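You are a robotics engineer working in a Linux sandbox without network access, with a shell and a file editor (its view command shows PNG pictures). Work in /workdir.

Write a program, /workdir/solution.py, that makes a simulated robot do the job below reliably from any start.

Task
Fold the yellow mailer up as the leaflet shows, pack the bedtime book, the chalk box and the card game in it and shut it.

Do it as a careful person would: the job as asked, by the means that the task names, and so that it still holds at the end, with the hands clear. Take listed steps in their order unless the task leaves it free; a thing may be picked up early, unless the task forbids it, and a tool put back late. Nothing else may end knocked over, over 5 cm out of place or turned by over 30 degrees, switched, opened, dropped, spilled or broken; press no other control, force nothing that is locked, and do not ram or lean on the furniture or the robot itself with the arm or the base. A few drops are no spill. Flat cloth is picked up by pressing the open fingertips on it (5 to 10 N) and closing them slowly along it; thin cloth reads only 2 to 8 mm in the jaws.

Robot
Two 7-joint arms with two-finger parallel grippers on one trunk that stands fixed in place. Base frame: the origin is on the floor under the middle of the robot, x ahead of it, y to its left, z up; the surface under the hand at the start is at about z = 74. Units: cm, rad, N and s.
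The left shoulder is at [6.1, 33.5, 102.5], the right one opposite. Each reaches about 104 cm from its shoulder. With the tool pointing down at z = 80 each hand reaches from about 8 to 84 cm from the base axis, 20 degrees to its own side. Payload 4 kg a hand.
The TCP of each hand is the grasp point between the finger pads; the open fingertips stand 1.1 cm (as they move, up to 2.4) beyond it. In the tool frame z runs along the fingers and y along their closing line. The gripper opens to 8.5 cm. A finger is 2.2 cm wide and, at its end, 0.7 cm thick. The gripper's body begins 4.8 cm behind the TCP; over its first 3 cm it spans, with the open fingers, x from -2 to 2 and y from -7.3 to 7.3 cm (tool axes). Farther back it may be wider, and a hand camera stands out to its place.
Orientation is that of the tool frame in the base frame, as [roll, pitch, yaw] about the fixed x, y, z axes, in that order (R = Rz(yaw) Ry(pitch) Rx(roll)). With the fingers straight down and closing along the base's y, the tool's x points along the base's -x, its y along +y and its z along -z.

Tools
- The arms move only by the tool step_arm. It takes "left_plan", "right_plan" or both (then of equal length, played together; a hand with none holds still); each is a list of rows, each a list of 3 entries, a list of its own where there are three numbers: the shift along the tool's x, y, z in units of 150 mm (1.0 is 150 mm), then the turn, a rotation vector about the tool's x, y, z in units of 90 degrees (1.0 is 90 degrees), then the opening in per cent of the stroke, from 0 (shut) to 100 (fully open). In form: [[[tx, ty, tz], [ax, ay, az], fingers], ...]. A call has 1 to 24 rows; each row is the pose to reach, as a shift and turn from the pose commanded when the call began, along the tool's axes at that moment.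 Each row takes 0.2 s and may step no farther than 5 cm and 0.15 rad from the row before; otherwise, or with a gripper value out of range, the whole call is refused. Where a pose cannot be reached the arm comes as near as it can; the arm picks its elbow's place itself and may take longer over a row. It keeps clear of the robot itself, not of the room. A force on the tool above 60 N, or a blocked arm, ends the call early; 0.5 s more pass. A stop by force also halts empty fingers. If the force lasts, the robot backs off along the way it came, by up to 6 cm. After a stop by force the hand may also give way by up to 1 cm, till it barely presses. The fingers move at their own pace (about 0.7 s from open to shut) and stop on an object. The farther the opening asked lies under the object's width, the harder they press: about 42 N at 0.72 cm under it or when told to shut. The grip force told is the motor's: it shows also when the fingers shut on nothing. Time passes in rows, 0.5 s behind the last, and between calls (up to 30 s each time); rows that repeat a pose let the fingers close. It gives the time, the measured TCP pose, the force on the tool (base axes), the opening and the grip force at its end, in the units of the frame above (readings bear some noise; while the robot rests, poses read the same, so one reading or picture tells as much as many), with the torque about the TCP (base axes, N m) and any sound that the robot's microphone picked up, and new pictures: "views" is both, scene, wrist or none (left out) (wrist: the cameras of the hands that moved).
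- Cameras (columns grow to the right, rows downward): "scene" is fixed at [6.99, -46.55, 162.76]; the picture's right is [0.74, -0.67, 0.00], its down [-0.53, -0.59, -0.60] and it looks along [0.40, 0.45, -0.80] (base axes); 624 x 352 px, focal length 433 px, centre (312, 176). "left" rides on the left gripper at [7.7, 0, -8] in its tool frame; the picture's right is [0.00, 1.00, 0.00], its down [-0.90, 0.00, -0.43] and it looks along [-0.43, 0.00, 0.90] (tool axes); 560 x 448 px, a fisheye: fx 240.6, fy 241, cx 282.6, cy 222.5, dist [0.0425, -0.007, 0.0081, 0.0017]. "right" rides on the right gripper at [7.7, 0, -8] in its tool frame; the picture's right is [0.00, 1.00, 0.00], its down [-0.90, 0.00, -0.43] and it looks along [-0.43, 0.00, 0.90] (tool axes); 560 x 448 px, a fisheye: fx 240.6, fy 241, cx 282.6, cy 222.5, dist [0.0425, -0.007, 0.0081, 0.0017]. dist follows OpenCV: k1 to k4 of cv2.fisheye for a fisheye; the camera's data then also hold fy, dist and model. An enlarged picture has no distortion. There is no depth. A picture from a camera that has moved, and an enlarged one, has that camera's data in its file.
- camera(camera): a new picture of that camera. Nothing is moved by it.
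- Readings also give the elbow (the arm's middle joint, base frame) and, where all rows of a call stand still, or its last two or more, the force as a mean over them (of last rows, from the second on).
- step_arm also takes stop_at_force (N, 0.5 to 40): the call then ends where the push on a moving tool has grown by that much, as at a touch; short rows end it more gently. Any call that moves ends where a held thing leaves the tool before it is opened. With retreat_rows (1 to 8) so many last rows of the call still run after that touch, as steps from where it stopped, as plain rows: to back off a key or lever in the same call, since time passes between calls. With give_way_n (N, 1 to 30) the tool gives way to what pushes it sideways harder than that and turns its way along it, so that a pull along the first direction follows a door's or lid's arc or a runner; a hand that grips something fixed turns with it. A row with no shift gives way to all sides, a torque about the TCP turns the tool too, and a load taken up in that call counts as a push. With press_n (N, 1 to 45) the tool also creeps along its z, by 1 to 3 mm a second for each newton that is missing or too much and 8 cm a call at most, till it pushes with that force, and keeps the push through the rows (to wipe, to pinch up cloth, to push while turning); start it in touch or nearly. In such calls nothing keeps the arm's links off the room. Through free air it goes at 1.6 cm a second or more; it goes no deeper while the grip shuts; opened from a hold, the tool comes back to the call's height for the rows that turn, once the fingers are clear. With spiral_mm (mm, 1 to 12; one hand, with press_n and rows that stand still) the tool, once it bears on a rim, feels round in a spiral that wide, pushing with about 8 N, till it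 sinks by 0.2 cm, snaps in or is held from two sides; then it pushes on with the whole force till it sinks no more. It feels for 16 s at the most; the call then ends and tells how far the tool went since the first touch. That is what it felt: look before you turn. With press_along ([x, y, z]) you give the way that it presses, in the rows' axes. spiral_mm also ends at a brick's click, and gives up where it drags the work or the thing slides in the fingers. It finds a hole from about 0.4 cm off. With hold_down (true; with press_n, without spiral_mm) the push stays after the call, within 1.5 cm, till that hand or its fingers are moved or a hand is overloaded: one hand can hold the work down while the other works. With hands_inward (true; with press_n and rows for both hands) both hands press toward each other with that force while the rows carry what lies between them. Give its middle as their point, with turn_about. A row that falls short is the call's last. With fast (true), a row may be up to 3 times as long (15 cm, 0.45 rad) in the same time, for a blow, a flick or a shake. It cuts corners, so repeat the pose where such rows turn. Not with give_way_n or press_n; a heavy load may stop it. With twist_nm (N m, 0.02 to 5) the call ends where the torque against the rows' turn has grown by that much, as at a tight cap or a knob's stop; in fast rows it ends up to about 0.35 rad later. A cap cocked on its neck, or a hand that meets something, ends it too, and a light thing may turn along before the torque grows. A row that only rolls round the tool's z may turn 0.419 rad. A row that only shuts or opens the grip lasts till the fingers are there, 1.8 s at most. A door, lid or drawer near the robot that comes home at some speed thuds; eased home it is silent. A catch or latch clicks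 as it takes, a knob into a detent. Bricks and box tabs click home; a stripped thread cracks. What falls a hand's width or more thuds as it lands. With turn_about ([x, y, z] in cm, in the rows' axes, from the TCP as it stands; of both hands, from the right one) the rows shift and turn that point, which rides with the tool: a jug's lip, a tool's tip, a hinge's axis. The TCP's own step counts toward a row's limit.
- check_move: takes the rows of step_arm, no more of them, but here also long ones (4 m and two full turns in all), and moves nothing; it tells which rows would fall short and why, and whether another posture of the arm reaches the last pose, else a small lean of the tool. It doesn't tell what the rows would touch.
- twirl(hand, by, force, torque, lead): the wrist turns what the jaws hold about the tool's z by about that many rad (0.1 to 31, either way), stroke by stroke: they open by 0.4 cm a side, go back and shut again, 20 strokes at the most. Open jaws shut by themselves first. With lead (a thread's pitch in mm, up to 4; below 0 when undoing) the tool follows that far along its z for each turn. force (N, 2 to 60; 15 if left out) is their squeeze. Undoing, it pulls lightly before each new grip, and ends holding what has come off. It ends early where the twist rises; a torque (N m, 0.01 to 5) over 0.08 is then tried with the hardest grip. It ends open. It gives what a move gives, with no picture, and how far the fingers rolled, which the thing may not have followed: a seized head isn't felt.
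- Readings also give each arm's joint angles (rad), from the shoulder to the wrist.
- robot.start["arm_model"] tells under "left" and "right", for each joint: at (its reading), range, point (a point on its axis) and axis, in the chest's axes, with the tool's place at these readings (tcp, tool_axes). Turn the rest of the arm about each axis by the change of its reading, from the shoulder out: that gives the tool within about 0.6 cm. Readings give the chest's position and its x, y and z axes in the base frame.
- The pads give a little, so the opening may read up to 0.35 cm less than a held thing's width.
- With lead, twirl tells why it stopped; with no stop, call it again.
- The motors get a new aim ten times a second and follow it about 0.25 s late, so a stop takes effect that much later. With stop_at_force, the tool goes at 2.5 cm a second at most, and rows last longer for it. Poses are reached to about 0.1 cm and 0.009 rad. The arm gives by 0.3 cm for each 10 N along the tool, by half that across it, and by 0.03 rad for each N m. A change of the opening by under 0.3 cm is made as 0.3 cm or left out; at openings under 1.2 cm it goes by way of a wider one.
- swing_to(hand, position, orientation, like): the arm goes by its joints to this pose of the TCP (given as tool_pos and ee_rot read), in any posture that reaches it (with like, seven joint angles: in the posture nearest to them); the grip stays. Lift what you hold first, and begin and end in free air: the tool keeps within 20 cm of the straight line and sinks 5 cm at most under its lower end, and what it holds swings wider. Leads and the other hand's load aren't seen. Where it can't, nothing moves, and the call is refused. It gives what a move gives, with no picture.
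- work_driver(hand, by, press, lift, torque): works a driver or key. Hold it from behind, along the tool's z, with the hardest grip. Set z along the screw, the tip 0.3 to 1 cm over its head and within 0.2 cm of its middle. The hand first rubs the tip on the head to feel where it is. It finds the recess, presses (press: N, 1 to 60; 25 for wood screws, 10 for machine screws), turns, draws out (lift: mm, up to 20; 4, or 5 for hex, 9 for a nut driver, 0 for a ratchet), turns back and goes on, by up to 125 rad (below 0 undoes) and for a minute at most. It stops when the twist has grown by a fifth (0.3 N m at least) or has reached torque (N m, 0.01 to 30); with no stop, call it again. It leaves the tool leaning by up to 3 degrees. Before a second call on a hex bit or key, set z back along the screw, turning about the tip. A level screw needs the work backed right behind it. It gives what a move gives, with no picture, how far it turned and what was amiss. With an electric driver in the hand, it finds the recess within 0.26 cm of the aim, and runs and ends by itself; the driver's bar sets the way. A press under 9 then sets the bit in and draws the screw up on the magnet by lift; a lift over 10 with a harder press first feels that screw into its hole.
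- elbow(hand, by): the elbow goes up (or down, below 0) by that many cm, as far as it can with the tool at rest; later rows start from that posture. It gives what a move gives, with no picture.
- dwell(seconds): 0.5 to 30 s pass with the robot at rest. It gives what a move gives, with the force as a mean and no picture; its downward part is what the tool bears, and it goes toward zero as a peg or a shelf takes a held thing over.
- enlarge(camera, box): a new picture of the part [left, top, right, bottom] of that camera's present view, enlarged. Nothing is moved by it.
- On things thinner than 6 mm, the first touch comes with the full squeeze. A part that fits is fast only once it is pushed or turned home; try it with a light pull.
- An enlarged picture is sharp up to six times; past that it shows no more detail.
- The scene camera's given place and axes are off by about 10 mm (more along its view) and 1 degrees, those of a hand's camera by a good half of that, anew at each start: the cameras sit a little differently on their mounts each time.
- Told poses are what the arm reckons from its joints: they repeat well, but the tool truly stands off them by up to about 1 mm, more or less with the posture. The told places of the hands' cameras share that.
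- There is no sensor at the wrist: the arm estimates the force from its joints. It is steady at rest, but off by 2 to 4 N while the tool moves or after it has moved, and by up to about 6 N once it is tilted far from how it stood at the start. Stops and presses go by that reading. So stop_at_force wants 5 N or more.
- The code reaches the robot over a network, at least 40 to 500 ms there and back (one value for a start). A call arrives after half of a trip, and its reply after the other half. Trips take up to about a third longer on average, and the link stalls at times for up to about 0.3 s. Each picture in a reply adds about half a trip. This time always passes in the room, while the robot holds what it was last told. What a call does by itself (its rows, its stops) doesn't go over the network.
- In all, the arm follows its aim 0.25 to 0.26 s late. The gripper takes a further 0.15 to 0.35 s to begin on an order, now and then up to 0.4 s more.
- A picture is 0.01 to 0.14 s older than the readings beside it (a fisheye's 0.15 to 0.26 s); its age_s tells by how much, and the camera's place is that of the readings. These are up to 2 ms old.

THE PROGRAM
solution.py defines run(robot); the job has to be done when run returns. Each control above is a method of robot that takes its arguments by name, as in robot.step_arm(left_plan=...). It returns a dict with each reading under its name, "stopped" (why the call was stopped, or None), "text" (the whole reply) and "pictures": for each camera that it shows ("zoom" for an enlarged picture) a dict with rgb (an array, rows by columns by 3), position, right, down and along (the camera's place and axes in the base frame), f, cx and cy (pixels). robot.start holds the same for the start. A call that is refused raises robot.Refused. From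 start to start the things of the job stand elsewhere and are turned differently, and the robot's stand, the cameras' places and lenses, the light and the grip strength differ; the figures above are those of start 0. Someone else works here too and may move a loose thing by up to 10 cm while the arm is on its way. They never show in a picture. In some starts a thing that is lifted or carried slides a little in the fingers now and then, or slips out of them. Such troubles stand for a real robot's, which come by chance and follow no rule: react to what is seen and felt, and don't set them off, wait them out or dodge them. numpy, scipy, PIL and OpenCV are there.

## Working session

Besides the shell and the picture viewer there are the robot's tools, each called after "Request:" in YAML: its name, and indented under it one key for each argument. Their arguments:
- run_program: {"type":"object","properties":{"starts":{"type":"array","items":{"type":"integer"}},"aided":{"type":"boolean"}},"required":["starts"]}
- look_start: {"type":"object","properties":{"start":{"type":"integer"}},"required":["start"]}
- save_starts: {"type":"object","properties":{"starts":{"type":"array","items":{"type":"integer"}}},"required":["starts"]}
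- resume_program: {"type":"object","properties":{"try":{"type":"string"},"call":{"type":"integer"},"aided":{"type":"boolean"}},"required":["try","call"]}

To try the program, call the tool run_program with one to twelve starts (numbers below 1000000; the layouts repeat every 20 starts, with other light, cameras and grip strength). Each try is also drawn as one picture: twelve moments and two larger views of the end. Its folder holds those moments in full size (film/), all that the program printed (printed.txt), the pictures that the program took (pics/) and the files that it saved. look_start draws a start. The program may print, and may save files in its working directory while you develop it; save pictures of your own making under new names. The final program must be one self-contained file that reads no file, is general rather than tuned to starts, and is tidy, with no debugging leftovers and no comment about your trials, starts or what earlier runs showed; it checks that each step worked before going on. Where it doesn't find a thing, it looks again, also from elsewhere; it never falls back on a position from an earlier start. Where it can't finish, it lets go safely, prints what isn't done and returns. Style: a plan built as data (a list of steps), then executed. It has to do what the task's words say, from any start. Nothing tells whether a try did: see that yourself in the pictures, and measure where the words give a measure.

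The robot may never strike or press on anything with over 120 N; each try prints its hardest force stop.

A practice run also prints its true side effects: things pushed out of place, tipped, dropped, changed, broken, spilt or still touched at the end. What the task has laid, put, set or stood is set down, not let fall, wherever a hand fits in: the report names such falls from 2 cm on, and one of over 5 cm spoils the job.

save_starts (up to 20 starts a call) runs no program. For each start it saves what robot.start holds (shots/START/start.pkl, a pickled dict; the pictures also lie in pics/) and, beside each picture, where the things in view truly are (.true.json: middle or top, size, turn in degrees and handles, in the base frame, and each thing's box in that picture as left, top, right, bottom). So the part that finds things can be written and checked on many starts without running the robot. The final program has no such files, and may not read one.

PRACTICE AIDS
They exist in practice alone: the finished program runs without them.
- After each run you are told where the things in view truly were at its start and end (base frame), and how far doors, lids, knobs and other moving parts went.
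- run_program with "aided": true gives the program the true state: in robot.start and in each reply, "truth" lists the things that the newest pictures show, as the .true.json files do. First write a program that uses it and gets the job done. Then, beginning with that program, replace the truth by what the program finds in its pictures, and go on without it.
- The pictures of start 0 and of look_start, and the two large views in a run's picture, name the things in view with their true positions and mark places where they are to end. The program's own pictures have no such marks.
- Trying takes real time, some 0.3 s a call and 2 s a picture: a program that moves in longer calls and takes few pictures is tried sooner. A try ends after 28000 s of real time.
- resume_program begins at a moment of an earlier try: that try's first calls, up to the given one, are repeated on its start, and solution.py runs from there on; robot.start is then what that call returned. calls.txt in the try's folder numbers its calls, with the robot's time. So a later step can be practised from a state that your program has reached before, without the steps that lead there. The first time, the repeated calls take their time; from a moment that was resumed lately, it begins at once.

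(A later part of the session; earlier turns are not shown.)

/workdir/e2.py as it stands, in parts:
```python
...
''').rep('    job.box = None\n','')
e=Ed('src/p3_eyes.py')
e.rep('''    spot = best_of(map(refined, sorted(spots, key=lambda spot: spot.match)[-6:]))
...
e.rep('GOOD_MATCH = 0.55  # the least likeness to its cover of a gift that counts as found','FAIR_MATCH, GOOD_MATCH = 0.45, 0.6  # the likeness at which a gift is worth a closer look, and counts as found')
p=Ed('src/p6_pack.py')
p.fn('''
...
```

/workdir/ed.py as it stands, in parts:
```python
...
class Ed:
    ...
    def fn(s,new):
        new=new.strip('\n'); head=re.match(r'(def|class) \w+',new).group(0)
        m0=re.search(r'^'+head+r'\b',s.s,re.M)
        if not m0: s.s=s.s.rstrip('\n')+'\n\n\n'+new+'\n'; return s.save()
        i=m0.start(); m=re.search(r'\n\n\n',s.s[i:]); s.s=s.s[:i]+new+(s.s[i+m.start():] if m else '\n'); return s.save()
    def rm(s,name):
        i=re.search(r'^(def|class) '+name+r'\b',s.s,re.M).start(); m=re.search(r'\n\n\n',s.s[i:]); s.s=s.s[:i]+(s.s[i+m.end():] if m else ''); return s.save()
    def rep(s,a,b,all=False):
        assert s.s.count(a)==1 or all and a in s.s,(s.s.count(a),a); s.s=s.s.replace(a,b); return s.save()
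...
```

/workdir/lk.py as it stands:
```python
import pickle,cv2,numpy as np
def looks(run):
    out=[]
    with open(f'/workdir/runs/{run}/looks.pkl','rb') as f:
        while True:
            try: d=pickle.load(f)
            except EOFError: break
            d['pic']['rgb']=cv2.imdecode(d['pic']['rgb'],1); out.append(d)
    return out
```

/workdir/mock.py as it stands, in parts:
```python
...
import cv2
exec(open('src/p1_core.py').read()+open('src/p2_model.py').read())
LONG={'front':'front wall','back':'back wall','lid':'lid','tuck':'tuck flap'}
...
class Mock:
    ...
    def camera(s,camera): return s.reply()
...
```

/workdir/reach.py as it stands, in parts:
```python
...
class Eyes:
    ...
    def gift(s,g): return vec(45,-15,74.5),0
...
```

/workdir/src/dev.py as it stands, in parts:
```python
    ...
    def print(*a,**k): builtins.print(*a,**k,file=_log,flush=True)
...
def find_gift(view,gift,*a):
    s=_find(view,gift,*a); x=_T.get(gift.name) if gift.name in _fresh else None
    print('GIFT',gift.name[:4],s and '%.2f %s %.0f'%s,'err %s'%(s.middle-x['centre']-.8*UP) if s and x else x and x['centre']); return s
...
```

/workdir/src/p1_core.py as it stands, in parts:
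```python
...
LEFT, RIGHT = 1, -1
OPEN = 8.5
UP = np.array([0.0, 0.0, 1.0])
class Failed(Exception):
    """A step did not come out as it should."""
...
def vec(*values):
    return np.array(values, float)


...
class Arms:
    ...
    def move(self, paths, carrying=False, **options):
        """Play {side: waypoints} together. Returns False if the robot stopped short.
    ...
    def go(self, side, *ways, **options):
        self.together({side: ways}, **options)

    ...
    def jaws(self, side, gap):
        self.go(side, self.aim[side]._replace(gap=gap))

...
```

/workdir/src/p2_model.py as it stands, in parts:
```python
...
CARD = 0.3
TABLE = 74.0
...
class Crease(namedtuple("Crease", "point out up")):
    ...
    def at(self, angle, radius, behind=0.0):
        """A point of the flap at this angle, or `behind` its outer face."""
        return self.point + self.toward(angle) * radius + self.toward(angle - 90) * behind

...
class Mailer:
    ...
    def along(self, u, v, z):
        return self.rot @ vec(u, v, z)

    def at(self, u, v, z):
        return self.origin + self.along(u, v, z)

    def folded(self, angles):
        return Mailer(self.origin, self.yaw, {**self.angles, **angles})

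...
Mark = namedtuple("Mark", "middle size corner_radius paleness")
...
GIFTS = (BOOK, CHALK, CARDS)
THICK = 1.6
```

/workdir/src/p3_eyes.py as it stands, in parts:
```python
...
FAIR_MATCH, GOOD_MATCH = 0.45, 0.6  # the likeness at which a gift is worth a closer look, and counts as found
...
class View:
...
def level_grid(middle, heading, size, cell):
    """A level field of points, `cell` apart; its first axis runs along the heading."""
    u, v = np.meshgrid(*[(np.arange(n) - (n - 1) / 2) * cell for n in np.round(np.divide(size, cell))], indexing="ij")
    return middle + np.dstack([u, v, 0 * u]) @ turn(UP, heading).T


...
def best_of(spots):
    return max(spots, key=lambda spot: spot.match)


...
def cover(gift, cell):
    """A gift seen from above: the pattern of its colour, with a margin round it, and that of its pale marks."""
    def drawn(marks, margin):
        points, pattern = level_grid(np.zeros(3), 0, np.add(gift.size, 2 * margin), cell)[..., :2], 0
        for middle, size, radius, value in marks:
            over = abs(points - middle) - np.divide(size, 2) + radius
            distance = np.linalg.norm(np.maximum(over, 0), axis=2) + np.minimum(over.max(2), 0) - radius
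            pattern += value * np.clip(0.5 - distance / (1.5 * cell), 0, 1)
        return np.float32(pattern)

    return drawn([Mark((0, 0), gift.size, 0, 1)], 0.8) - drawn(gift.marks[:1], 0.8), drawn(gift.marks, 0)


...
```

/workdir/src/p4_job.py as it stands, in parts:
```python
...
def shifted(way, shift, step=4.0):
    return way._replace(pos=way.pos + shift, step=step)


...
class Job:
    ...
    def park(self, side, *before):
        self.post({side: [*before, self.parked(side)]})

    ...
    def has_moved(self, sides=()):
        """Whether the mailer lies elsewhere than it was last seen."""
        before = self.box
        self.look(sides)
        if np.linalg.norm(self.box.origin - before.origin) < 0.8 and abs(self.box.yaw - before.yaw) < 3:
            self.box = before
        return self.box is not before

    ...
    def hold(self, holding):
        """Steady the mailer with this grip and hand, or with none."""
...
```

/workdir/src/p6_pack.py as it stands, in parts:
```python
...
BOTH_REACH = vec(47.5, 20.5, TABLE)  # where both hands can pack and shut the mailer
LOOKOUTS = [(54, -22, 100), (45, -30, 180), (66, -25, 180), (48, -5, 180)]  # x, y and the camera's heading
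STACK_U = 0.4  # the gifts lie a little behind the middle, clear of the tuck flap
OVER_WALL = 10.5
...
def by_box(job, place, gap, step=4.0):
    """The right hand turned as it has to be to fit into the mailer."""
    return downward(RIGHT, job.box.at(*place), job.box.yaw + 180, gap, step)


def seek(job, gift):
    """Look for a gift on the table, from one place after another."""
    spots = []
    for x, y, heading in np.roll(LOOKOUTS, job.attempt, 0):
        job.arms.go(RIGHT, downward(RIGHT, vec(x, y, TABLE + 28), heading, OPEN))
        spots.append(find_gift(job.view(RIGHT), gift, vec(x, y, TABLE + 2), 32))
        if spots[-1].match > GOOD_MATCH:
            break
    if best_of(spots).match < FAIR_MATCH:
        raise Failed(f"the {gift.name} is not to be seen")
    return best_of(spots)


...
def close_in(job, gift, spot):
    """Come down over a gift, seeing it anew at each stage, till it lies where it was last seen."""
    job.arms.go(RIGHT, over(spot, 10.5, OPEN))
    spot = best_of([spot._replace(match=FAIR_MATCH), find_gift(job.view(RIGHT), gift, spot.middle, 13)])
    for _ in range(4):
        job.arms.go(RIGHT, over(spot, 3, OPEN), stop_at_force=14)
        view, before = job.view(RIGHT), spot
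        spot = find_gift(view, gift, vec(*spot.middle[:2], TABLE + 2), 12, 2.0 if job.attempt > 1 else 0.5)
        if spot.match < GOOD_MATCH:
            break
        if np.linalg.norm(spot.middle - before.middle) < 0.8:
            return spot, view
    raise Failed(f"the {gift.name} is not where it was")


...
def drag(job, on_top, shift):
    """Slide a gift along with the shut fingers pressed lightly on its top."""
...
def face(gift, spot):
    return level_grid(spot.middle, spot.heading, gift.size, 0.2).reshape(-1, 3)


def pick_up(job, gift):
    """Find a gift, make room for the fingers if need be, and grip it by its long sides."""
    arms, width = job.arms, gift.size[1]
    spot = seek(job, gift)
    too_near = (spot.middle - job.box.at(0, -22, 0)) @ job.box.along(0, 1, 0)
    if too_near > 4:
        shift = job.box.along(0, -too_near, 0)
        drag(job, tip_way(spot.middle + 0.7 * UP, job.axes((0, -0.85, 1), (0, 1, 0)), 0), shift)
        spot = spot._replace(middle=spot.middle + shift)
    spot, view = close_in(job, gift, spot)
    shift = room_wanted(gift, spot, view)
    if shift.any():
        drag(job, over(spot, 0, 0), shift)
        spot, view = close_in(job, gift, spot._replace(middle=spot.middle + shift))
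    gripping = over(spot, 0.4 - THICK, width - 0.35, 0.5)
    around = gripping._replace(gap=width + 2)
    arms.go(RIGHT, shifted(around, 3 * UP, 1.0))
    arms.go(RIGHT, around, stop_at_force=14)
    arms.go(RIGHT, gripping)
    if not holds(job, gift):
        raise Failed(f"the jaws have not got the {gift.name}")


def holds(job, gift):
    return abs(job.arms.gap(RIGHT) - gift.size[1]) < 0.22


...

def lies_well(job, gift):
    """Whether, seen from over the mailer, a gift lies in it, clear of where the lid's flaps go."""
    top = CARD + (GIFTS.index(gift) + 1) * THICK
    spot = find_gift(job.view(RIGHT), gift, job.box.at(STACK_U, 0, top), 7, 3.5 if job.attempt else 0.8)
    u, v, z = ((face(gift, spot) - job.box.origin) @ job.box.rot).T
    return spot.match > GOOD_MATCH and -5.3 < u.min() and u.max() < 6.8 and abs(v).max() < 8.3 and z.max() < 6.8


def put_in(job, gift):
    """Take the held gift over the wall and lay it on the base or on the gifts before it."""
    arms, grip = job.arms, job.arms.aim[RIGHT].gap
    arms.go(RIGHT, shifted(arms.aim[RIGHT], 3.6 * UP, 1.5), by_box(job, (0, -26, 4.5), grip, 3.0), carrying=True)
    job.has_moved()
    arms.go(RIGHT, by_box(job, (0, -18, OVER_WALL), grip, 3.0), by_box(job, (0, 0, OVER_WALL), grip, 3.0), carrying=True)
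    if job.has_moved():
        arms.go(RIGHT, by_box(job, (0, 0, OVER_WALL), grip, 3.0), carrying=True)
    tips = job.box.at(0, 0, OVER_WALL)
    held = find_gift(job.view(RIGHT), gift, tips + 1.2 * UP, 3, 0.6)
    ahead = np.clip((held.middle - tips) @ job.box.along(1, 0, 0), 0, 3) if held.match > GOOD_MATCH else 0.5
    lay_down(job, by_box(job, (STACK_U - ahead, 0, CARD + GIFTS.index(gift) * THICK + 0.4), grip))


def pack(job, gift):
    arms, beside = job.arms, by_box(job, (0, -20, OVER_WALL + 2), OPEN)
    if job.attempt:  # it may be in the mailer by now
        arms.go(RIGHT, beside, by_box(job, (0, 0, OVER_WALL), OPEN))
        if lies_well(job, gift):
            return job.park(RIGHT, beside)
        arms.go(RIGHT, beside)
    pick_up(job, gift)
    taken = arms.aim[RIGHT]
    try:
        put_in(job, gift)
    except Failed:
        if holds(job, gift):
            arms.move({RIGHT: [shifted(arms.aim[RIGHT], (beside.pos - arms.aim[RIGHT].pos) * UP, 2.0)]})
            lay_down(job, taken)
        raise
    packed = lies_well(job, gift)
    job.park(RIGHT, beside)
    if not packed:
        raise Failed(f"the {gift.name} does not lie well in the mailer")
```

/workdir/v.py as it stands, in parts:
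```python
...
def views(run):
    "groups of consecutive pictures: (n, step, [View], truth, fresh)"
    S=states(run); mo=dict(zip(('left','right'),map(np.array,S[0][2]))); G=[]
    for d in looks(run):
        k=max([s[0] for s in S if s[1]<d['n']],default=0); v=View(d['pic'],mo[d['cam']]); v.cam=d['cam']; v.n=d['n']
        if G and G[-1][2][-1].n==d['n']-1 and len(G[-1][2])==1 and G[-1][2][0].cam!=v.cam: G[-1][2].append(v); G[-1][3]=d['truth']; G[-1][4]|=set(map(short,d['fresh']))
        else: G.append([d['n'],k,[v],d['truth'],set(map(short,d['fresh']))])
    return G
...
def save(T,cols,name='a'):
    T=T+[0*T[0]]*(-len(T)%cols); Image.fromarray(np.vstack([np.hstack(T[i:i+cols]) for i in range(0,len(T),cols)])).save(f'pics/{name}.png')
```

View /workdir/runs/044_start3/film.png

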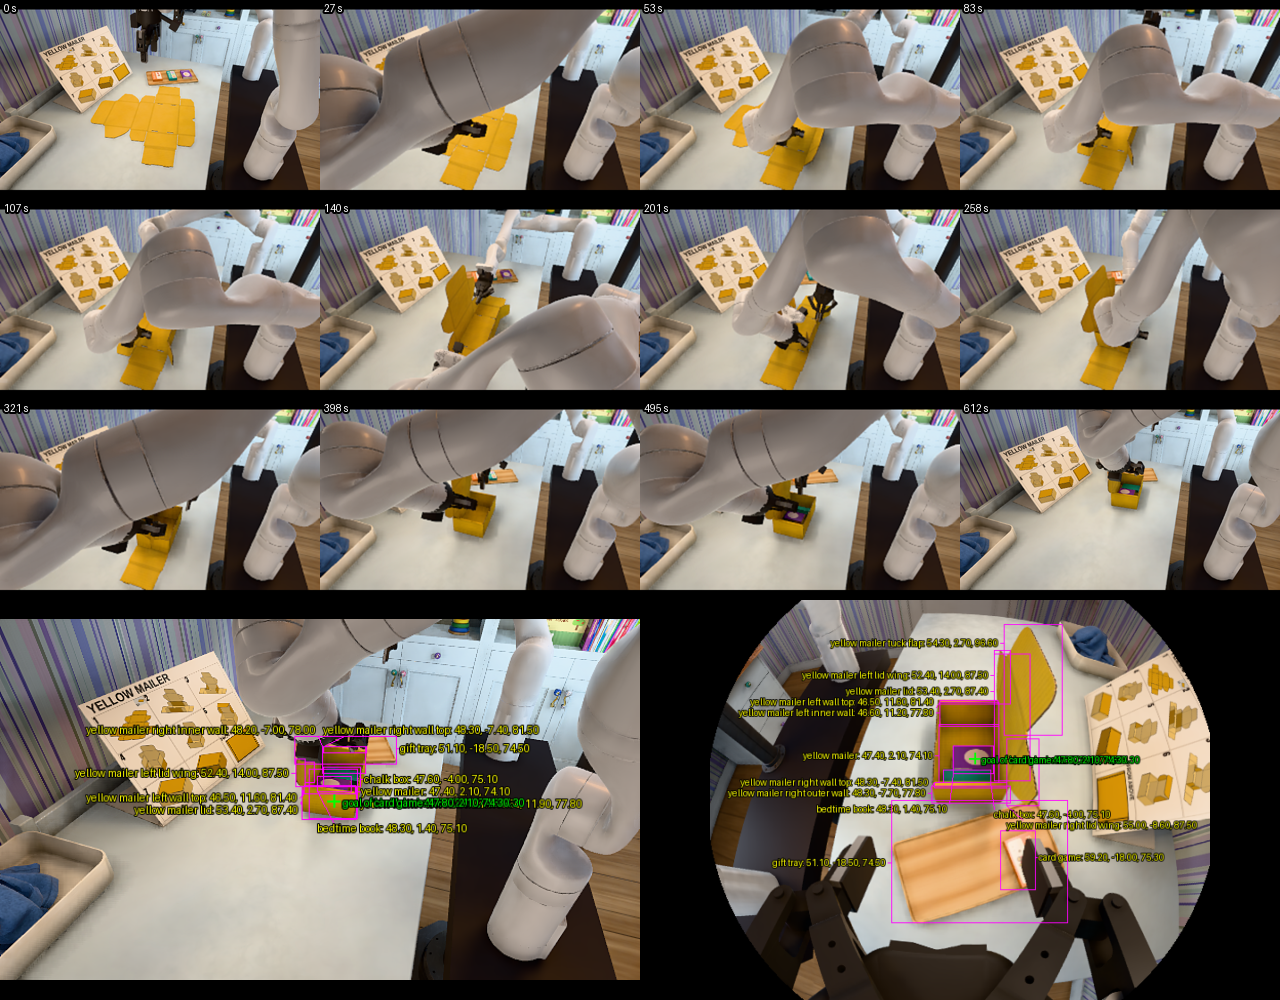

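```bash
cd /workdir && ls runs/044_start3/pics | head -60; cat w1.py; grep -h "left the tool" runs/0{33_start17,43_start6,43_start8}/log.txt | grep -v "raise_\|lift_edge\|fold_\|roll_\|shut" | cut -c1-330
```

```text
188_left.json
188_left.png
189_left.json
189_left.png
192_left.json
192_left.png
193_right.json
193_right.png
195_right.json
195_right.png
198_right.json
198_right.png
200_right.json
200_right.png
212_left.json
212_left.png
213_right.json
213_right.png
215_right.json
215_right.png
218_right.json
218_right.png
224_right.json
224_right.png
226_right.json
226_right.png
232_left.json
232_left.png
234_left.json
234_left.png
235_right.json
235_right.png
240_right.json
240_right.png
243_left.json
243_left.png
244_right.json
244_right.png
246_left.json
246_left.png
247_right.json
247_right.png
249_right.json
249_right.png
251_right.json
251_right.png
253_right.json
253_right.png
265_left.json
265_left.png
266_right.json
266_right.png
268_right.json
268_right.png
271_right.json
271_right.png
273_right.json
273_right.png
276_right.json
276_right.png
from v import *
T=[]
for a in sys.argv[1:]:
    run,ns=a.split(':'); ns=list(map(int,ns.split(',')))
    for n,k,V,t,f in views(run):
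        for v in V:
            if v.n in ns: b=tbox(t); T+=[v.picture['rgb'][20:330,80:480],draw(v,b,1,ymap(v))[20:330,80:480]]
save(T,4)
[17] square:11 t25 L[ 1 -2  3] g2.0 e121 R[ 1 -2 -1] g2.0 e132 (43.4 26.8 0.1 -2 t0)  ['stopped in row 4 (left hand): the held thing left the tool; the commanded pose is now the measured one'] 
[171] pack:11 t385 R[-2  0  0] g5.2 e127 (43.4 26.8 0.0 -1 t0)  ['heard: thud', 'stopped in row 21 (right hand): the held thing left the tool; the commanded pose is now the measured one'] 
FAIL stopped in row 21 (right hand): the held thing left the tool; the commanded pose is now the measured one
[212] put_in:3 t453 R[ 5  1 -1] g5.2 e132 (47.5 20.7 0.0 0 t0)  card[48.5, -7.5, 75.6] y-10 t9 !['stopped in row 11 (right hand): the held thing left the tool; the commanded pose is now the measured one'] 
pack the card game: stopped in row 11 (right hand): the held thing left the tool; the commanded pose is now the measured one
[166] put_in:3 t366 R[-1 -2  0] g5.2 e136 (47.4 20.7 0.0 0 t0)  !['stopped in row 5 (right hand): the held thing left the tool; the commanded pose is now the measured one'] 
pack the bedtime book: stopped in row 5 (right hand): the held thing left the tool; the commanded pose is now the measured one
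[230] put_in:5 t478 R[-1 -1  2] g5.2 e126 (47.4 20.8 0.0 0 t0)  card[48.1, 7.9, 74.8] y1 t0 !['heard: thud', 'stopped in row 8 (right hand): the held thing left the tool; the commanded pose is now the measured one'] 
pack the card game: stopped in row 8 (right hand): the held thing left the tool; the commanded pose is now the measured one
```

```bash
cd /workdir && for r in 043_start6 043_start8; do grep -n "pick_up:18\|put_in\|lay_down:3\|^pack" runs/$r/log.txt | cut -c1-200; done
```

```text
180:[165] pick_up:18 t375 R[2 1 1] g5.6 e138 (47.5 20.7 0.0 0 t0)   
181:[166] put_in:3 t378 R[1 0 0] g5.6 e133 (47.5 20.7 0.0 0 t0)  bedt[48.0, -5.2, 78.7] y90 t0  
183:[168] put_in:5 t381 R[ 2  1 -1] g5.6 e122 (47.5 20.7 0.0 0 t0)  bedt[48.0, 20.8, 84.7] y90 t0  
186:[171] lay_down:3 t384 R[0 1 0] g5.6 e120 (47.5 20.7 0.0 0 t0)  bedt[48.0, 20.8, 77.0] y90 t0  
206:[189] pick_up:18 t415 R[1 2 2] g4.8 e136 (47.5 20.7 0.0 0 t0)   
207:[190] put_in:3 t418 R[ 3  2 -1] g4.8 e133 (47.5 20.7 0.0 0 t0)  chal[48.1, -5.3, 78.7] y0 t0  
209:[192] put_in:5 t421 R[2 2 0] g4.8 e122 (47.5 20.7 0.0 0 t0)  chal[48.1, 20.6, 84.6] y0 t1  
212:[195] lay_down:3 t424 R[4 2 1] g4.8 e120 (47.5 20.7 0.0 0 t0)  chal[48.1, 20.7, 78.0] y0 t5  
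228:[211] pick_up:18 t450 R[3 2 0] g5.6 e133 (47.5 20.7 0.0 0 t0)  card[49.8, -17.1, 75.3] y-62 t0  
229:[212] put_in:3 t453 R[ 5  1 -1] g5.2 e132 (47.5 20.7 0.0 0 t0)  card[48.5, -7.5, 75.6] y-10 t9 !['stopped in row 11 (right hand): the held thing left the tool; the commanded pose is now the measur
230:pack the card game: stopped in row 11 (right hand): the held thing left the tool; the commanded pose is now the measured one
247:[229] pick_up:18 t483 R[2 0 3] g5.7 e131 (47.5 20.7 0.0 0 t0)   
248:[230] put_in:3 t485 R[ 3  2 -1] g5.7 e132 (47.5 20.7 0.0 0 t0)  card[48.2, -5.3, 78.7] y0 t9  
250:[232] put_in:5 t488 R[ 3  1 -1] g5.7 e122 (47.5 20.7 0.0 0 t0)  card[48.1, 20.7, 84.6] y0 t9  
253:[235] lay_down:3 t491 R[1 0 0] g5.7 e120 (47.5 20.7 0.0 0 t0)  card[48.5, 20.7, 80.1] y0 t9  
176:[165] pick_up:18 t365 R[ 1 -1  0] g5.6 e134 (47.4 20.7 0.0 0 t0)   
177:[166] put_in:3 t366 R[-1 -2  0] g5.2 e136 (47.4 20.7 0.0 0 t0)  !['stopped in row 5 (right hand): the held thing left the tool; the commanded pose is now the measured one'] 
178:pack the bedtime book: stopped in row 5 (right hand): the held thing left the tool; the commanded pose is now the measured one
196:[183] pick_up:18 t397 R[ 0 -1  1] g5.6 e134 (47.4 20.7 0.0 0 t0)   
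197:[184] put_in:3 t402 R[ 0 -1 -1] g5.6 e133 (47.4 20.7 0.0 0 t0)  bedt[47.8, -5.2, 79.3] y91 t0  
199:[186] put_in:5 t406 R[0 0 0] g5.6 e122 (47.4 20.7 0.0 0 t0)  bedt[47.7, 20.7, 85.3] y91 t0  
202:[189] lay_down:3 t409 R[-1 -1  1] g5.6 e119 (47.4 20.7 0.0 0 t0)  bedt[47.6, 20.7, 77.5] y91 t0  
220:[205] pick_up:18 t436 R[ 0 -1  1] g4.8 e133 (47.4 20.7 0.0 0 t0)   
221:[206] put_in:3 t441 R[-1 -2  0] g4.8 e132 (47.4 20.7 0.0 0 t0)  chal[48.0, -5.3, 78.9] y0 t1  
223:[208] put_in:5 t443 R[0 0 0] g4.8 e121 (47.4 20.7 0.0 0 t0)  chal[47.9, 20.7, 84.6] y0 t1  
226:[211] lay_down:3 t446 R[-1 -1  0] g4.8 e119 (47.4 20.7 0.0 0 t0)  chal[47.9, 20.7, 78.4] y0 t2  
243:[227] pick_up:18 t471 R[-1  0  1] g5.6 e130 (47.4 20.8 0.0 0 t0)   
244:[228] put_in:3 t476 R[ 0 -1 -1] g5.6 e131 (47.4 20.8 0.0 0 t0)  card[48.1, -5.2, 78.9] y0 t1  
246:[230] put_in:5 t478 R[-1 -1  2] g5.2 e126 (47.4 20.8 0.0 0 t0)  card[48.1, 7.9, 74.8] y1 t0 !['heard: thud', 'stopped in row 8 (right hand): the held thing left the tool; the commanded pose is now
247:pack the card game: stopped in row 8 (right hand): the held thing left the tool; the commanded pose is now the measured one
266:[250] pick_up:18 t522 R[-2  0  0] g5.6 e127 (47.4 20.8 0.0 0 t0)   
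267:[251] put_in:3 t523 R[-2 -1  0] g5.6 e130 (47.4 20.8 0.0 0 t0)  card[48.2, -5.3, 78.9] y0 t0  
269:[253] put_in:5 t526 R[-2 -1  0] g5.6 e120 (47.4 20.8 0.0 0 t0)  card[48.0, 20.7, 84.8] y0 t0  
272:[256] lay_down:3 t529 R[-1 -1  0] g5.6 e119 (47.4 20.8 0.0 0 t0)  card[48.0, 20.7, 80.3] y0 t0  
```

```bash
cd /workdir && cat v.py | head -60; cat > w2.py <<'E'
from v import *
T=[]
for a in sys.argv[1:]:
    run,ns=a.split(':'); ns=list(map(int,ns.split(',')))
    for n,k,V,t,f in views(run):
        for v in V:
            if v.n in ns: T+=[cv2.resize(v.picture['rgb'][0:300,130:430],None,fx=1.6,fy=1.6,interpolation=cv2.INTER_CUBIC)]
save(T,3)
E
ls runs/044_start3; cat runs/044_start3/states.txt
```

```text
import time,sys,glob,ast
from lk import *
from PIL import Image
exec(''.join(open(f).read() for f in sorted(glob.glob('src/p[1-8]*.py'))))
np.set_printoptions(precision=2,suppress=True,linewidth=200)
def short(n): return n.replace('yellow mailer ','').replace('lid wing','wing').replace('wall top','top').replace(' wall','').replace(' flap','')
def ab(k): return ''.join(w[0] for w in k.split())
def tbox(T,flat=False):
    m=T['yellow mailer']; b=Mailer((*m['centre'][:2],74.0),(m['yaw']+180)%180-90,{short(k):x['now'] for k,x in T.items() if 'now' in x and k.startswith('yellow')})
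    return b
def draw(view,box,scale=1,im=None):
    im=cv2.resize(view.picture['rgb'] if im is None else im,None,fx=scale,fy=scale); px=edge_pixels(box.frames(),view)
    for p in np.split(np.int32(((px+.5)*scale-.5)*16),EDGE_SPLITS): cv2.polylines(im,[p],True,(0,0,255),1,cv2.LINE_AA,4)
    return im
def states(run): return [ast.literal_eval(l) for l in open(f'runs/{run}/states.txt')]
def views(run):
    "groups of consecutive pictures: (n, step, [View], truth, fresh)"
    S=states(run); mo=dict(zip(('left','right'),map(np.array,S[0][2]))); G=[]
    for d in looks(run):
        k=max([s[0] for s in S if s[1]<d['n']],default=0); v=View(d['pic'],mo[d['cam']]); v.cam=d['cam']; v.n=d['n']
        if G and G[-1][2][-1].n==d['n']-1 and len(G[-1][2])==1 and G[-1][2][0].cam!=v.cam: G[-1][2].append(v); G[-1][3]=d['truth']; G[-1][4]|=set(map(short,d['fresh']))
        else: G.append([d['n'],k,[v],d['truth'],set(map(short,d['fresh']))])
    return G
def ymap(v): return np.uint8(np.dstack([v.yellow*120+128]*3))
def save(T,cols,name='a'):
    T=T+[0*T[0]]*(-len(T)%cols); Image.fromarray(np.vstack([np.hstack(T[i:i+cols]) for i in range(0,len(T),cols)])).save(f'pics/{name}.png')
calls.txt
film
film.png
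log.txt
looks.pkl
pics
printed.txt
solution.py
states.txt
(12, 153, [[0.83505, -0.38756, -1.00872, -0.007, -0.00165, -0.00477], [0.9643, -0.15124, -0.30777, -0.00588, 0.00379, -0.01044]], [47.5, 20.49, 74.0], 0.1, [43.0, 27.75, 74.0])
(13, 206, [[0.83505, -0.38756, -1.00872, -0.007, -0.00165, -0.00477], [0.9643, -0.15124, -0.30777, -0.00588, 0.00379, -0.01044]], [47.2, 21.32, 74.0], 0.4, [43.0, 27.75, 74.0])
(14, 248, [[0.83505, -0.38756, -1.00872, -0.007, -0.00165, -0.00477], [0.9643, -0.15124, -0.30777, -0.00588, 0.00379, -0.01044]], [47.28, 1.98, 74.0], 4.4, [43.0, 27.75, 74.0])
```

```bash
cd /workdir && python3 w2.py 044_start3:200,226,229
```

```text
(no output)
```

View /workdir/pics/a.png

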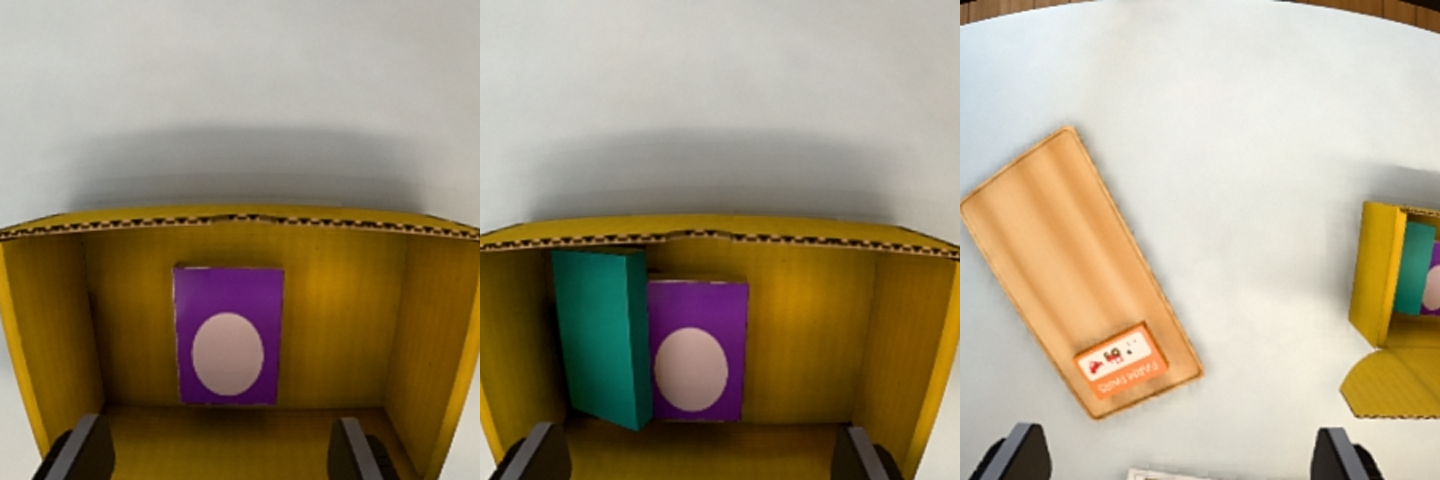

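```bash
cd /workdir && sed -n 225,240p runs/044_start3/calls.txt | cut -c1-250; grep -l "leant" runs/04[0-4]*/log.txt; grep -h "leant" runs/04[0-3]*/log.txt | cut -c1-220 | head -20; ls runs/044_start3/film; cat g3.py; cat gd.py
```

```text
225 510.3 s step_arm
226 510.5 s camera
227 513.1 s step_arm
228 514.8 s step_arm
229 515.0 s camera
230 518.6 s step_arm
231 518.8 s camera
232 522.6 s step_arm
233 522.8 s camera
234 525.6 s step_arm
235 525.8 s camera
236 531.1 s step_arm
237 534.1 s step_arm
238 539.6 s step_arm
239 544.3 s step_arm
240 547.7 s step_arm
runs/044_start3/log.txt
00_0s.png
01_27s.png
02_53s.png
03_83s.png
04_107s.png
05_140s.png
06_201s.png
07_258s.png
08_321s.png
09_398s.png
10_495s.png
11_612s.png
from v import *
import v as M; M.GOOD_MATCH=0
D=pickle.load(open('gifts.pkl','rb')); G={g.name:g for g in(BOOK,CHALK,CARDS)}
from multiprocessing import Pool
def f(d):
    tag,p,m,name,x=d; g=G[name]; v=View(p,m); c=vec(*x['centre'])+.8*UP; h=p['position'][2]-c[2]; t0=time.time()
    k=0 if h>27 else 1 if h>18 else 2
    s=find_gift(v,g,*((vec(55,-22,76.1),35),(c+(2,1,0),13),(c+(1,1,-.3),6,1.2))[k])
    e=(s.middle-c)@turn(UP,s.heading); dh=(s.heading-x['yaw']-90*(g is BOOK)+180)%360-180; dt=time.time()-t0
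    # best false match: paint the gift out
    q=dict(p); q['rgb']=p['rgb'].copy(); px=v.pixels(np.array([c+turn(UP,s.heading)@(a*5.3,b*3.5,z) for a in(-1,1) for b in(-1,1) for z in(0,-1.6)])+(s.middle-c)*(k==0))
    cv2.fillConvexPoly(q['rgb'],cv2.convexHull(np.int32(px)),(20,20,20)); s2=find_gift(View(q,m),g,*((vec(55,-22,76.1),35),(c+(2,1,0),13),(c+(1,1,-.3),6,1.2))[k])
    return k,name[:4],tag,s.match,e,dh,s2.match,dt
R=Pool(2).map(f,D[int(sys.argv[1]) if len(sys.argv)>1 else 0:])
for k in(0,1,2):
    for n in('bedt','chal','card'):
        r=[x for x in R if x[:2]==(k,n)]
        if not r: continue
        E=np.array([x[4] for x in r if not x[2].startswith('shot')])
        print(k,n,len(r),'match',np.percentile([x[3] for x in r],(0,10,50,100)),'false',np.percentile([x[6] for x in r],(50,90,100)),'err',E.mean(0),E.std(0),'t%.1f'%np.mean([x[7] for x in r]))
        for x in r:
            if abs(x[4]).max()>(2 if x[2].startswith('shot') else .5) or abs(x[5])>4 or x[3]<.6: print('    ',x[2],'%.2f'%x[3],x[4],'%.0f'%x[5])
"dataset of right-camera pictures that show gifts: (tag, picture, mount, truth)"
from v import *
import os
def gift_views(runs):
    out=[]
    for run in runs:
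        for n,k,V,t,f in views(run):
            for v in V:
                if v.cam=='right' and k in(12,13,14) and len(V)==1 or v.cam=='right' and k in (12,13,14) and abs(v.picture['along'][1])<.5 and v.picture['position'][2]<100:
                    g=(BOOK,CHALK,CARDS)[k-12]
                    if g.name in f: out.append((f'{run}:{v.n}',v.picture,v.mount,g.name,t[g.name]))
    return out
if __name__=='__main__':
    D=pickle.load(open('gifts.pkl','rb')) if os.path.exists('gifts.pkl') else None
    if D is None:
        from c7 import mounts; from tr import truth
        D=[]
        for r in(4,7,12,17):
            L,mo=mounts('032_start%d'%r); L=[d for d in L if d['cam']=='right'][-7:]
            for k in(0,1,2):
                for i,g in enumerate((BOOK,CHALK,CARDS)):
                    d=L[k and k+2*i]; D.append((f'032_{r}:{d["n"]}',d['pic'],mo['right'],g.name,d['truth'][g.name]))
        for s in range(20):
            st=pickle.load(open(f'shots/{s}/start.pkl','rb')); t=truth(s)
            for g in(BOOK,CHALK,CARDS): D.append((f'shot{s}',st['pictures']['right'],np.zeros(6),g.name,t[g.name]))
    for p in sys.argv[1:]: D+=gift_views([os.path.basename(d) for d in sorted(glob.glob(f'runs/{p}*')) if os.path.exists(d+'/states.txt')])
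    pickle.dump(D,open('gifts.pkl','wb')); print(len(D))
```

```bash
cd /workdir && cat > solution.py <<'E'
def run(robot):
    for k in ('left_elbow','right_elbow','right_joint angles','left_joint angles','right_tool_pos','text'): print(k,robot.start[k])
    robot.camera(camera='scene'); robot.camera(camera='left')
E
python3 gd.py 042 043
```

```text
377
```

Request:
resume_program:
  try: "044_start3"
  call: 234

```text
start 3: the program ran to its end; ended at 526 s after 2 calls; force stops 0; side effects: gift chalks was dropped, not set down; chalk box was let fall 9 cm into its place; picture: runs/045_start3/film.png
truly, at the start (base frame, cm): yellow mailer middle [44.0, 18.5, 74.1], turned -79.0 degrees; bedtime book middle [42.8, -20.6, 75.3], turned 27.0 degrees; yellow mailer inside top [44.4, 18.6, 74.3], turned -79.0 degrees; chalk box middle [50.6, -16.6, 75.3], turned -63.0 degrees; card game middle [58.5, -12.6, 75.3], turned -63.0 degrees; gift tray middle [50.6, -16.6, 74.5], turned -63.0 degrees; yellow mailer back wall middle [53.7, 20.4, 74.1], turned to -0.0 degrees (shut 90.0, open 0.0); yellow mailer left back ear middle [51.2, 32.4, 74.1], turned to 0.0 degrees (shut 90.0, open 0.0); yellow mailer left outer wall middle [41.5, 31.8, 74.1], turned to 0.0 degrees (shut 90.0, open 0.0); yellow mailer left wall top middle [40.8, 35.7, 74.1], turned to 0.0 degrees (shut 90.0, open 0.0); yellow mailer right inner wall middle [48.0, -2.5, 74.1], turned to 0.0 degrees (shut 90.0, open 0.0); yellow mailer lid middle [63.1, 22.2, 74.1], turned to 0.0 degrees (shut 90.0, open 0.0); yellow mailer left lid wing middle [61.0, 33.4, 74.1], turned to 0.0 degrees (shut 90.0, open 0.0); yellow mailer front wall middle [34.4, 16.7, 74.1], turned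 to 0.0 degrees (shut 90.0, open 0.0); yellow mailer left front ear middle [32.2, 28.7, 74.1], turned to -0.0 degrees (shut 90.0, open 0.0); yellow mailer left inner wall middle [40.0, 39.5, 74.1], turned to 0.0 degrees (shut 90.0, open 0.0)
truly, at the end (base frame, cm): yellow mailer middle [47.3, 21.4, 74.1], turned -90.0 degrees; bedtime book middle [48.0, 20.6, 75.1], turned 89.0 degrees; yellow mailer inside top [47.7, 21.4, 74.3], turned -90.0 degrees; chalk box middle [47.0, 16.1, 76.0], turned -1.0 degrees; card game middle [58.5, -12.6, 75.3], turned -63.0 degrees; yellow mailer left lid wing middle [53.4, 32.9, 87.5], turned to 0.0 degrees (shut 90.0, open 0.0); yellow mailer left wall top middle [47.2, 31.0, 81.4], turned to 93.0 degrees (shut 90.0, open 0.0); yellow mailer tuck flap middle [53.4, 21.5, 96.7], turned to -0.0 degrees (shut 90.0, open 0.0); yellow mailer left outer wall middle [47.2, 31.3, 77.8], turned to 89.6 degrees (shut 90.0, open 0.0); yellow mailer left inner wall middle [47.2, 30.6, 77.8], turned to 86.5 degrees (shut 90.0, open 0.0); yellow mailer lid middle [53.4, 21.5, 87.4], turned to 0.4 degrees (shut 90.0, open 0.0); gift tray middle [50.6, -16.6, 74.5], turned -63.0 degrees; yellow mailer front wall middle [41.1, 21.4, 77.8], turned to 90.0 degrees (shut 90.0, open 0.0); yellow mailer back wall middle [53.4, 21.5, 77.8], turned to 89.8 degrees (shut 90.0, open 0.0); yellow mailer right lid wing middle [54.0, 10.1, 87.5], turned to -10.9 degrees (shut 90.0, open 0.0); yellow mailer right wall top middle [47.3, 11.9, 81.5], turned to 80.5 degrees (shut 90.0, open 0.0)
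truly, parts that move: yellow mailer back wall turns from 90 (shut) to 0 (open) degrees: -0 at the start, -0 to 89.8 on the way, 89.8 at the end; yellow mailer left back ear turns from 90 (shut) to 0 (open) degrees: 0 at the start, 0 to 0 on the way, 0 at the end; yellow mailer left outer wall turns from 90 (shut) to 0 (open) degrees: 0 at the start, 0 to 89.6 on the way, 89.6 at the end; yellow mailer left wall top turns from 90 (shut) to 0 (open) degrees: 0 at the start, 0 to 93 on the way, 93 at the end; yellow mailer right inner wall turns from 90 (shut) to 0 (open) degrees: 0 at the start, 0 to 98.9 on the way, 98.8 at the end; yellow mailer lid turns from 90 (shut) to 0 (open) degrees: 0 at the start, 0 to 0.7 on the way, 0.4 at the end; yellow mailer left lid wing turns from 90 (shut) to 0 (open) degrees: 0 at the start, 0 to 0 on the way, 0 at the end; yellow mailer front wall turns from 90 (shut) to 0 (open) degrees: 0 at the start, 0 to 90.1 on the way, 90 at the end
left_elbow [15.88, 60.72, 132.59]
right_elbow [35.3, -30.41, 132.6]
right_joint angles [0.108, 0.775, -0.066, 0.752, 0.044, 1.62, 2.993]
left_joint angles [-1.201, 0.785, -0.883, 1.407, -0.18, 1.525, 1.988]
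right_tool_pos [66.12, -24.81, 103.05]
text clock: 525.6
left_tool_pos: [45.03, 45.1, 101.75]
left_ee_rot: [-3.138, -0.829, -1.567]
left_force: [0.6, -1.1, 0.5]
left_torque: [-0.01, 0.01, -0.29]
left_finger_gap: 8.48
left_grip_force: 0.0
left_joint angles: [-1.201, 0.785, -0.883, 1.407, -0.18, 1.525, 1.988]
left_elbow: [15.88, 60.72, 132.59]
right_tool_pos: [66.12, -24.81, 103.05]
right_ee_rot: [3.138, -0.003, -3.137]
right_force: [2.6, 0.6, 0.8]
right_torque: [-0.13, 0.31, -0.03]
right_finger_gap: 8.51
right_grip_force: 0.0
right_joint angles: [0.108, 0.775, -0.066, 0.752, 0.044, 1.62, 2.993]
right_elbow: [35.3, -30.41, 132.6]
right joints allow a turn about the tool's z of: [6.283, -0.175]
the right forearm leant on something, up to 6 N
chest position: [0.0, 0.02, 102.5]
chest axes: [[1.0, 0.0, 0.0], [0.0, 1.0, 0.0], [0.0, 0.0, 1.0]]
```

```bash
cd /workdir && ls runs/045_start3/pics; python3 - <<'E'
from PIL import Image; import glob,json
f=sorted(glob.glob('runs/045_start3/pics/*.png'))[-2:]
im=Image.new('RGB',(624*2+560,448))
im.paste(Image.open('shots/3/pics/'+[x for x in __import__('os').listdir('shots/3/pics') if 'scene.png' in x][0]),(0,0))
im.paste(Image.open(f[0]),(624,0)); im.paste(Image.open(f[1]),(1248,0)); im.save('pics/a.png')
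E
```

```text
279_scene.json
279_scene.png
280_left.json
280_left.png
```

View /workdir/pics/a.png

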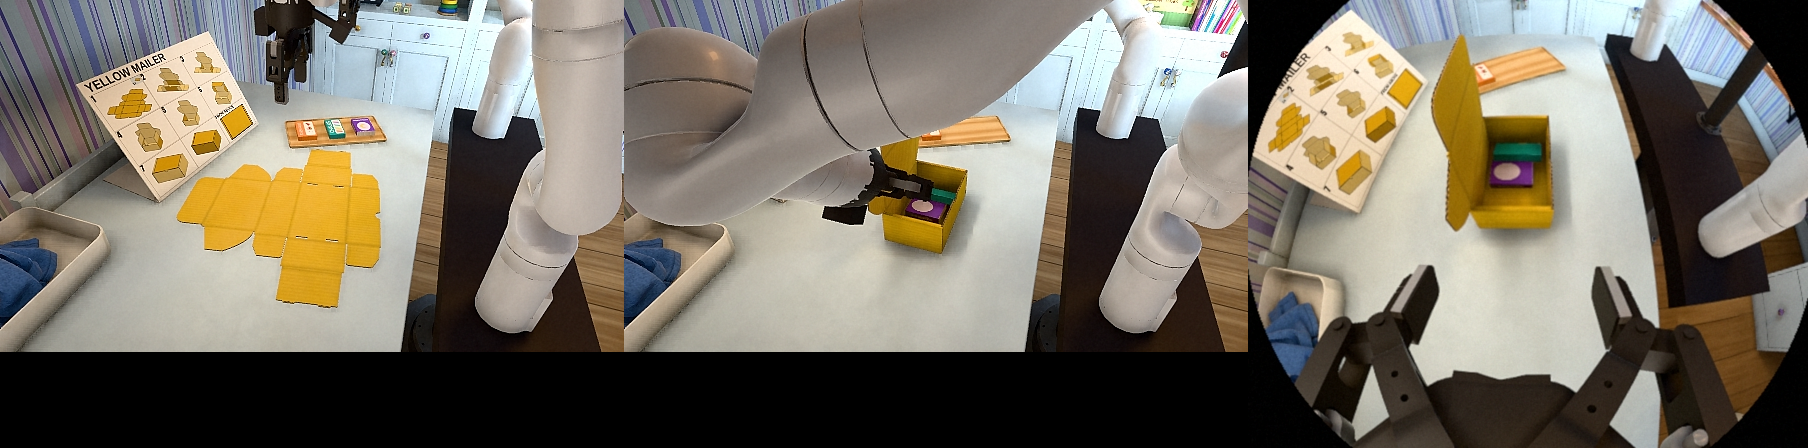

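```bash
cd /workdir && cat ed.py && cat rs
cat > e1.py <<'E'
from ed import Ed
e=Ed('src/p2_model.py')
e.rep('''    def folded(self, angles):''','''    def local(self, points):
        return ((points - self.origin) @ self.rot).T

    def folded(self, angles):''')
e=Ed('src/p3_eyes.py')
e.rep('''        points, pattern = level_grid(np.zeros(3), 0, np.add(gift.size, 2 * margin), cell)[..., :2], 0
''','''        points, pattern = level_grid(np.zeros(3), 0, np.add(gift.size, 2 * margin), cell)[..., :2], 0
''')
e.rep('''    return drawn([Mark((0, 0), gift.size, 0, 1)], 0.8) - drawn(gift.marks[:1], 0.8), drawn(gift.marks, 0)
''','''    plain = drawn([Mark((0, 0), gift.size, 0, 1)], 0.8)
    return [plain - drawn(gift.marks[:1], 0.8), drawn(gift.marks, 0)] if gift.marks else [plain]
''')
E
python3 e1.py; git diff --stat 2>/dev/null; diff bak/src_043/p3_eyes.py src/p3_eyes.py
```

```text
import re
class Ed:
    def __init__(s,f): s.f=f; s.s=open(f).read()
    def fn(s,new):
        new=new.strip('\n'); head=re.match(r'(def|class) \w+',new).group(0)
        m0=re.search(r'^'+head+r'\b',s.s,re.M)
        if not m0: s.s=s.s.rstrip('\n')+'\n\n\n'+new+'\n'; return s.save()
        i=m0.start(); m=re.search(r'\n\n\n',s.s[i:]); s.s=s.s[:i]+new+(s.s[i+m.start():] if m else '\n'); return s.save()
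    def rm(s,name):
        i=re.search(r'^(def|class) '+name+r'\b',s.s,re.M).start(); m=re.search(r'\n\n\n',s.s[i:]); s.s=s.s[:i]+(s.s[i+m.end():] if m else ''); return s.save()
    def rep(s,a,b,all=False):
        assert s.s.count(a)==1 or all and a in s.s,(s.s.count(a),a); s.s=s.s.replace(a,b); return s.save()
    def save(s): open(s.f,'w').write(s.s); return s
#!/bin/sh
# rs RUN STEP LAST [extra.py] : build solution.py that resumes RUN at STEP; prints the call number
S=$(grep "^($2," runs/$1/states.txt | head -1)
{ [ -n "$4" ] && cat $4; echo "STATE=$S"; echo "def run(robot): resume(robot,STATE,$3)"; } > /tmp/extra.py
./build.sh /tmp/extra.py; echo "$S" | cut -d, -f2
316c316,317
<     return drawn([Mark((0, 0), gift.size, 0, 1)], 0.8) - drawn(gift.marks[:1], 0.8), drawn(gift.marks, 0)
---
>     plain = drawn([Mark((0, 0), gift.size, 0, 1)], 0.8)
>     return [plain - drawn(gift.marks[:1], 0.8), drawn(gift.marks, 0)] if gift.marks else [plain]
```

```bash
cd /workdir && cat > e1.py <<'E'
from ed import Ed
e=Ed('src/p6_pack.py')
e.rep('''LOOKOUTS = [(54, -22, 100), (45, -30, 180), (66, -25, 180), (48, -5, 180)]''','''LOOKOUTS = [(54, -22, 100), (45, -30, 180), (54, -38, 100), (48, -5, 180)]''')
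e.rep('''def seek(job, gift):''','''def sight(job, gift, near, radius, rise=0.0):
    """Take a picture and find a gift in it. After a mishap it may lie with its plain back up."""
    view = job.view(RIGHT)
    spot = find_gift(view, gift, near, radius, rise)
    if job.attempt:
        back = find_gift(view, gift._replace(marks=()), near, radius, rise)
        spot = best_of([spot, back._replace(match=back.match - 0.2)])
    return spot, view


def in_mailer(job, spot):
    u, v, _ = job.box.local(spot.middle)
    return abs(u) < 6 and -9 < v < 15


def seek(job, gift):''')
e.rep('''        spots.append(find_gift(job.view(RIGHT), gift, vec(x, y, TABLE + 2), 32))''','''        spots.append(sight(job, gift, vec(x, y, TABLE + 2), 32)[0])''')
e.rep('''    if best_of(spots).match < FAIR_MATCH:
        raise Failed(f"the {gift.name} is not to be seen")''','''    if best_of(spots).match < FAIR_MATCH or in_mailer(job, best_of(spots)):
        raise Failed(f"the {gift.name} is not to be seen on the table")''')
e.rep('''find_gift(job.view(RIGHT), gift, spot.middle, 13)])''','''sight(job, gift, spot.middle, 13)[0]])''')
e.rep('''        view, before = job.view(RIGHT), spot
        spot = find_gift(view, gift, vec(''','''        before = spot
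        spot, view = sight(job, gift, vec(''')
e.rep('''    too_near = (spot.middle - job.box.at(0, -22, 0)) @ job.box.along(0, 1, 0)
''','''    too_near = job.box.local(spot.middle)[1] + 22
''')
e.fn('''
def lay_down(job, lying, *before):
    """Take the held gift along these ways, lower it till it rests near this pose, let go and rise."""
    arms, high = job.arms, shifted(lying, (TABLE + OVER_WALL + 2 - lying.pos[2]) * UP, 3.0)
    arms.go(RIGHT, *before, high, shifted(lying, 2 * UP, 2.0), carrying=True)
    arms.move({RIGHT: [shifted(lying, -0.5 * UP, 0.25)]}, carrying=True, stop_at_force=8)
    arms.jaws(RIGHT, lying.gap + 1.85)
    arms.go(RIGHT, high._replace(gap=lying.gap + 1.85))
''')
e.rm('lies_well')
e.fn('''
def put_in(job, gift):
    """See how the gift sits in the jaws, take it over the wall and lay it on the base or the gifts before it."""
    arms, grip, halt = job.arms, job.arms.aim[RIGHT].gap, (0, -26, 4.5)
    arms.go(RIGHT, shifted(arms.aim[RIGHT], 3.6 * UP, 1.5), by_box(job, halt, grip, 3.0), carrying=True)
    held, _ = sight(job, gift, job.box.at(*halt) + 1.2 * UP, 3, 0.6)
    ahead = np.clip(job.box.local(held.middle)[0], 0, 3) if held.match > GOOD_MATCH else 0.5
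    job.has_moved()
    lying = by_box(job, (STACK_U - ahead, 0, CARD + GIFTS.index(gift) * THICK + 0.4), grip)
    lay_down(job, lying, by_box(job, (0, -18, OVER_WALL), grip, 3.0))


def look_in(job, gift):
    """The spot of a gift as seen from over the mailer, if it lies in there."""
    job.arms.go(RIGHT, by_box(job, (0, 0, OVER_WALL), OPEN))
    top = job.box.at(STACK_U, 0, CARD + (GIFTS.index(gift) + 1) * THICK)
    spot, _ = sight(job, gift, top, 7, 3.5 if job.attempt else 0.8)
    return spot if spot.match > GOOD_MATCH and in_mailer(job, spot) else None


def settle(job, gift):
    """See that a gift lies in the mailer, and draw it clear if it lies where the lid's flaps go."""
    for _ in range(3):
        spot = look_in(job, gift)
        if not spot:
            raise Failed(f"the {gift.name} is not to be seen in the mailer")
        u, v, _ = job.box.local(face(gift, spot))
        if u.min() > -5.3 and abs(v).max() < 8.3:
            return
        shift = job.box.along(max(-4.6 - u.min(), 0), -np.sign(v.mean()) * max(abs(v).max() - 7.6, 0), 0)
        job.hold((by_wall, LEFT))
        drag(job, by_box(job, np.clip(job.box.local(spot.middle), (-1, -5, 0), (0, 5, 7)), 0), shift)
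        job.hold(None)
''')
e.fn('''
def pack(job, gift):
    arms, beside = job.arms, by_box(job, (0, -20, OVER_WALL + 2), OPEN)
    slipped_in = False
    if job.attempt:
        arms.go(RIGHT, beside)
        slipped_in = look_in(job, gift)
        arms.go(RIGHT, beside)
    if not slipped_in:
        pick_up(job, gift)
        taken = arms.aim[RIGHT]
        try:
            put_in(job, gift)
        except Failed:
            if holds(job, gift):
                lay_down(job, taken, shifted(arms.aim[RIGHT], (beside.pos - arms.aim[RIGHT].pos) * UP, 2.0))
            raise
    settle(job, gift)
    job.park(RIGHT, beside)
''')
E
python3 e1.py; grep -n "def hold" -A14 src/p4_job.py; grep -n "fold_side:1[0-9]" runs/043_start3/log.txt | cut -c1-150
```

```text
97:    def hold(self, holding):
98-        """Steady the mailer with this grip and hand, or with none."""
99-        if holding != self.holding and self.holding:
100-            grip, side = self.holding
101-            self.let_go(side, 1.6 if grip is by_tuck else 3.5)
102-            self.holding = None
103-            self.look()
104-        if holding != self.holding:
105-            grip, side = holding
106-            grip(self, side)
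107-            self.holding = holding
108-            self.look()
109-
110-    def let_go(self, side, gap):
111-        self.arms.jaws(side, gap)
124:[118] fold_side:12 t292 R[ 4 -1  7] g3.5 e125 (43.1 27.6 0.1 -1 t0) ri=57  
125:[119] fold_side:13 t295 R[ 2  0 -1] g0.9 e126 (43.1 27.6 0.2 -1 t0) ri=109 rt=70  
126:[120] fold_side:19 t297 R[-2 -5 16] g0.9 e126 (43.1 27.6 0.1 0 t0)   
148:[141] fold_side:12 t341 L[2 3 8] g3.5 e137 (43.0 27.5 0.0 -1 t0) li=58  
149:[142] fold_side:13 t344 L[-1  0 -4] g1.0 e138 (43.2 27.5 0.2 -1 t1) li=108 lfe=89 lt=71 b=88  
150:[143] fold_side:19 t346 L[-5  0 24] g1.0 e137 (43.1 27.5 0.0 -1 t0) li=99 lt=81 !['heard: click, click'] 
```

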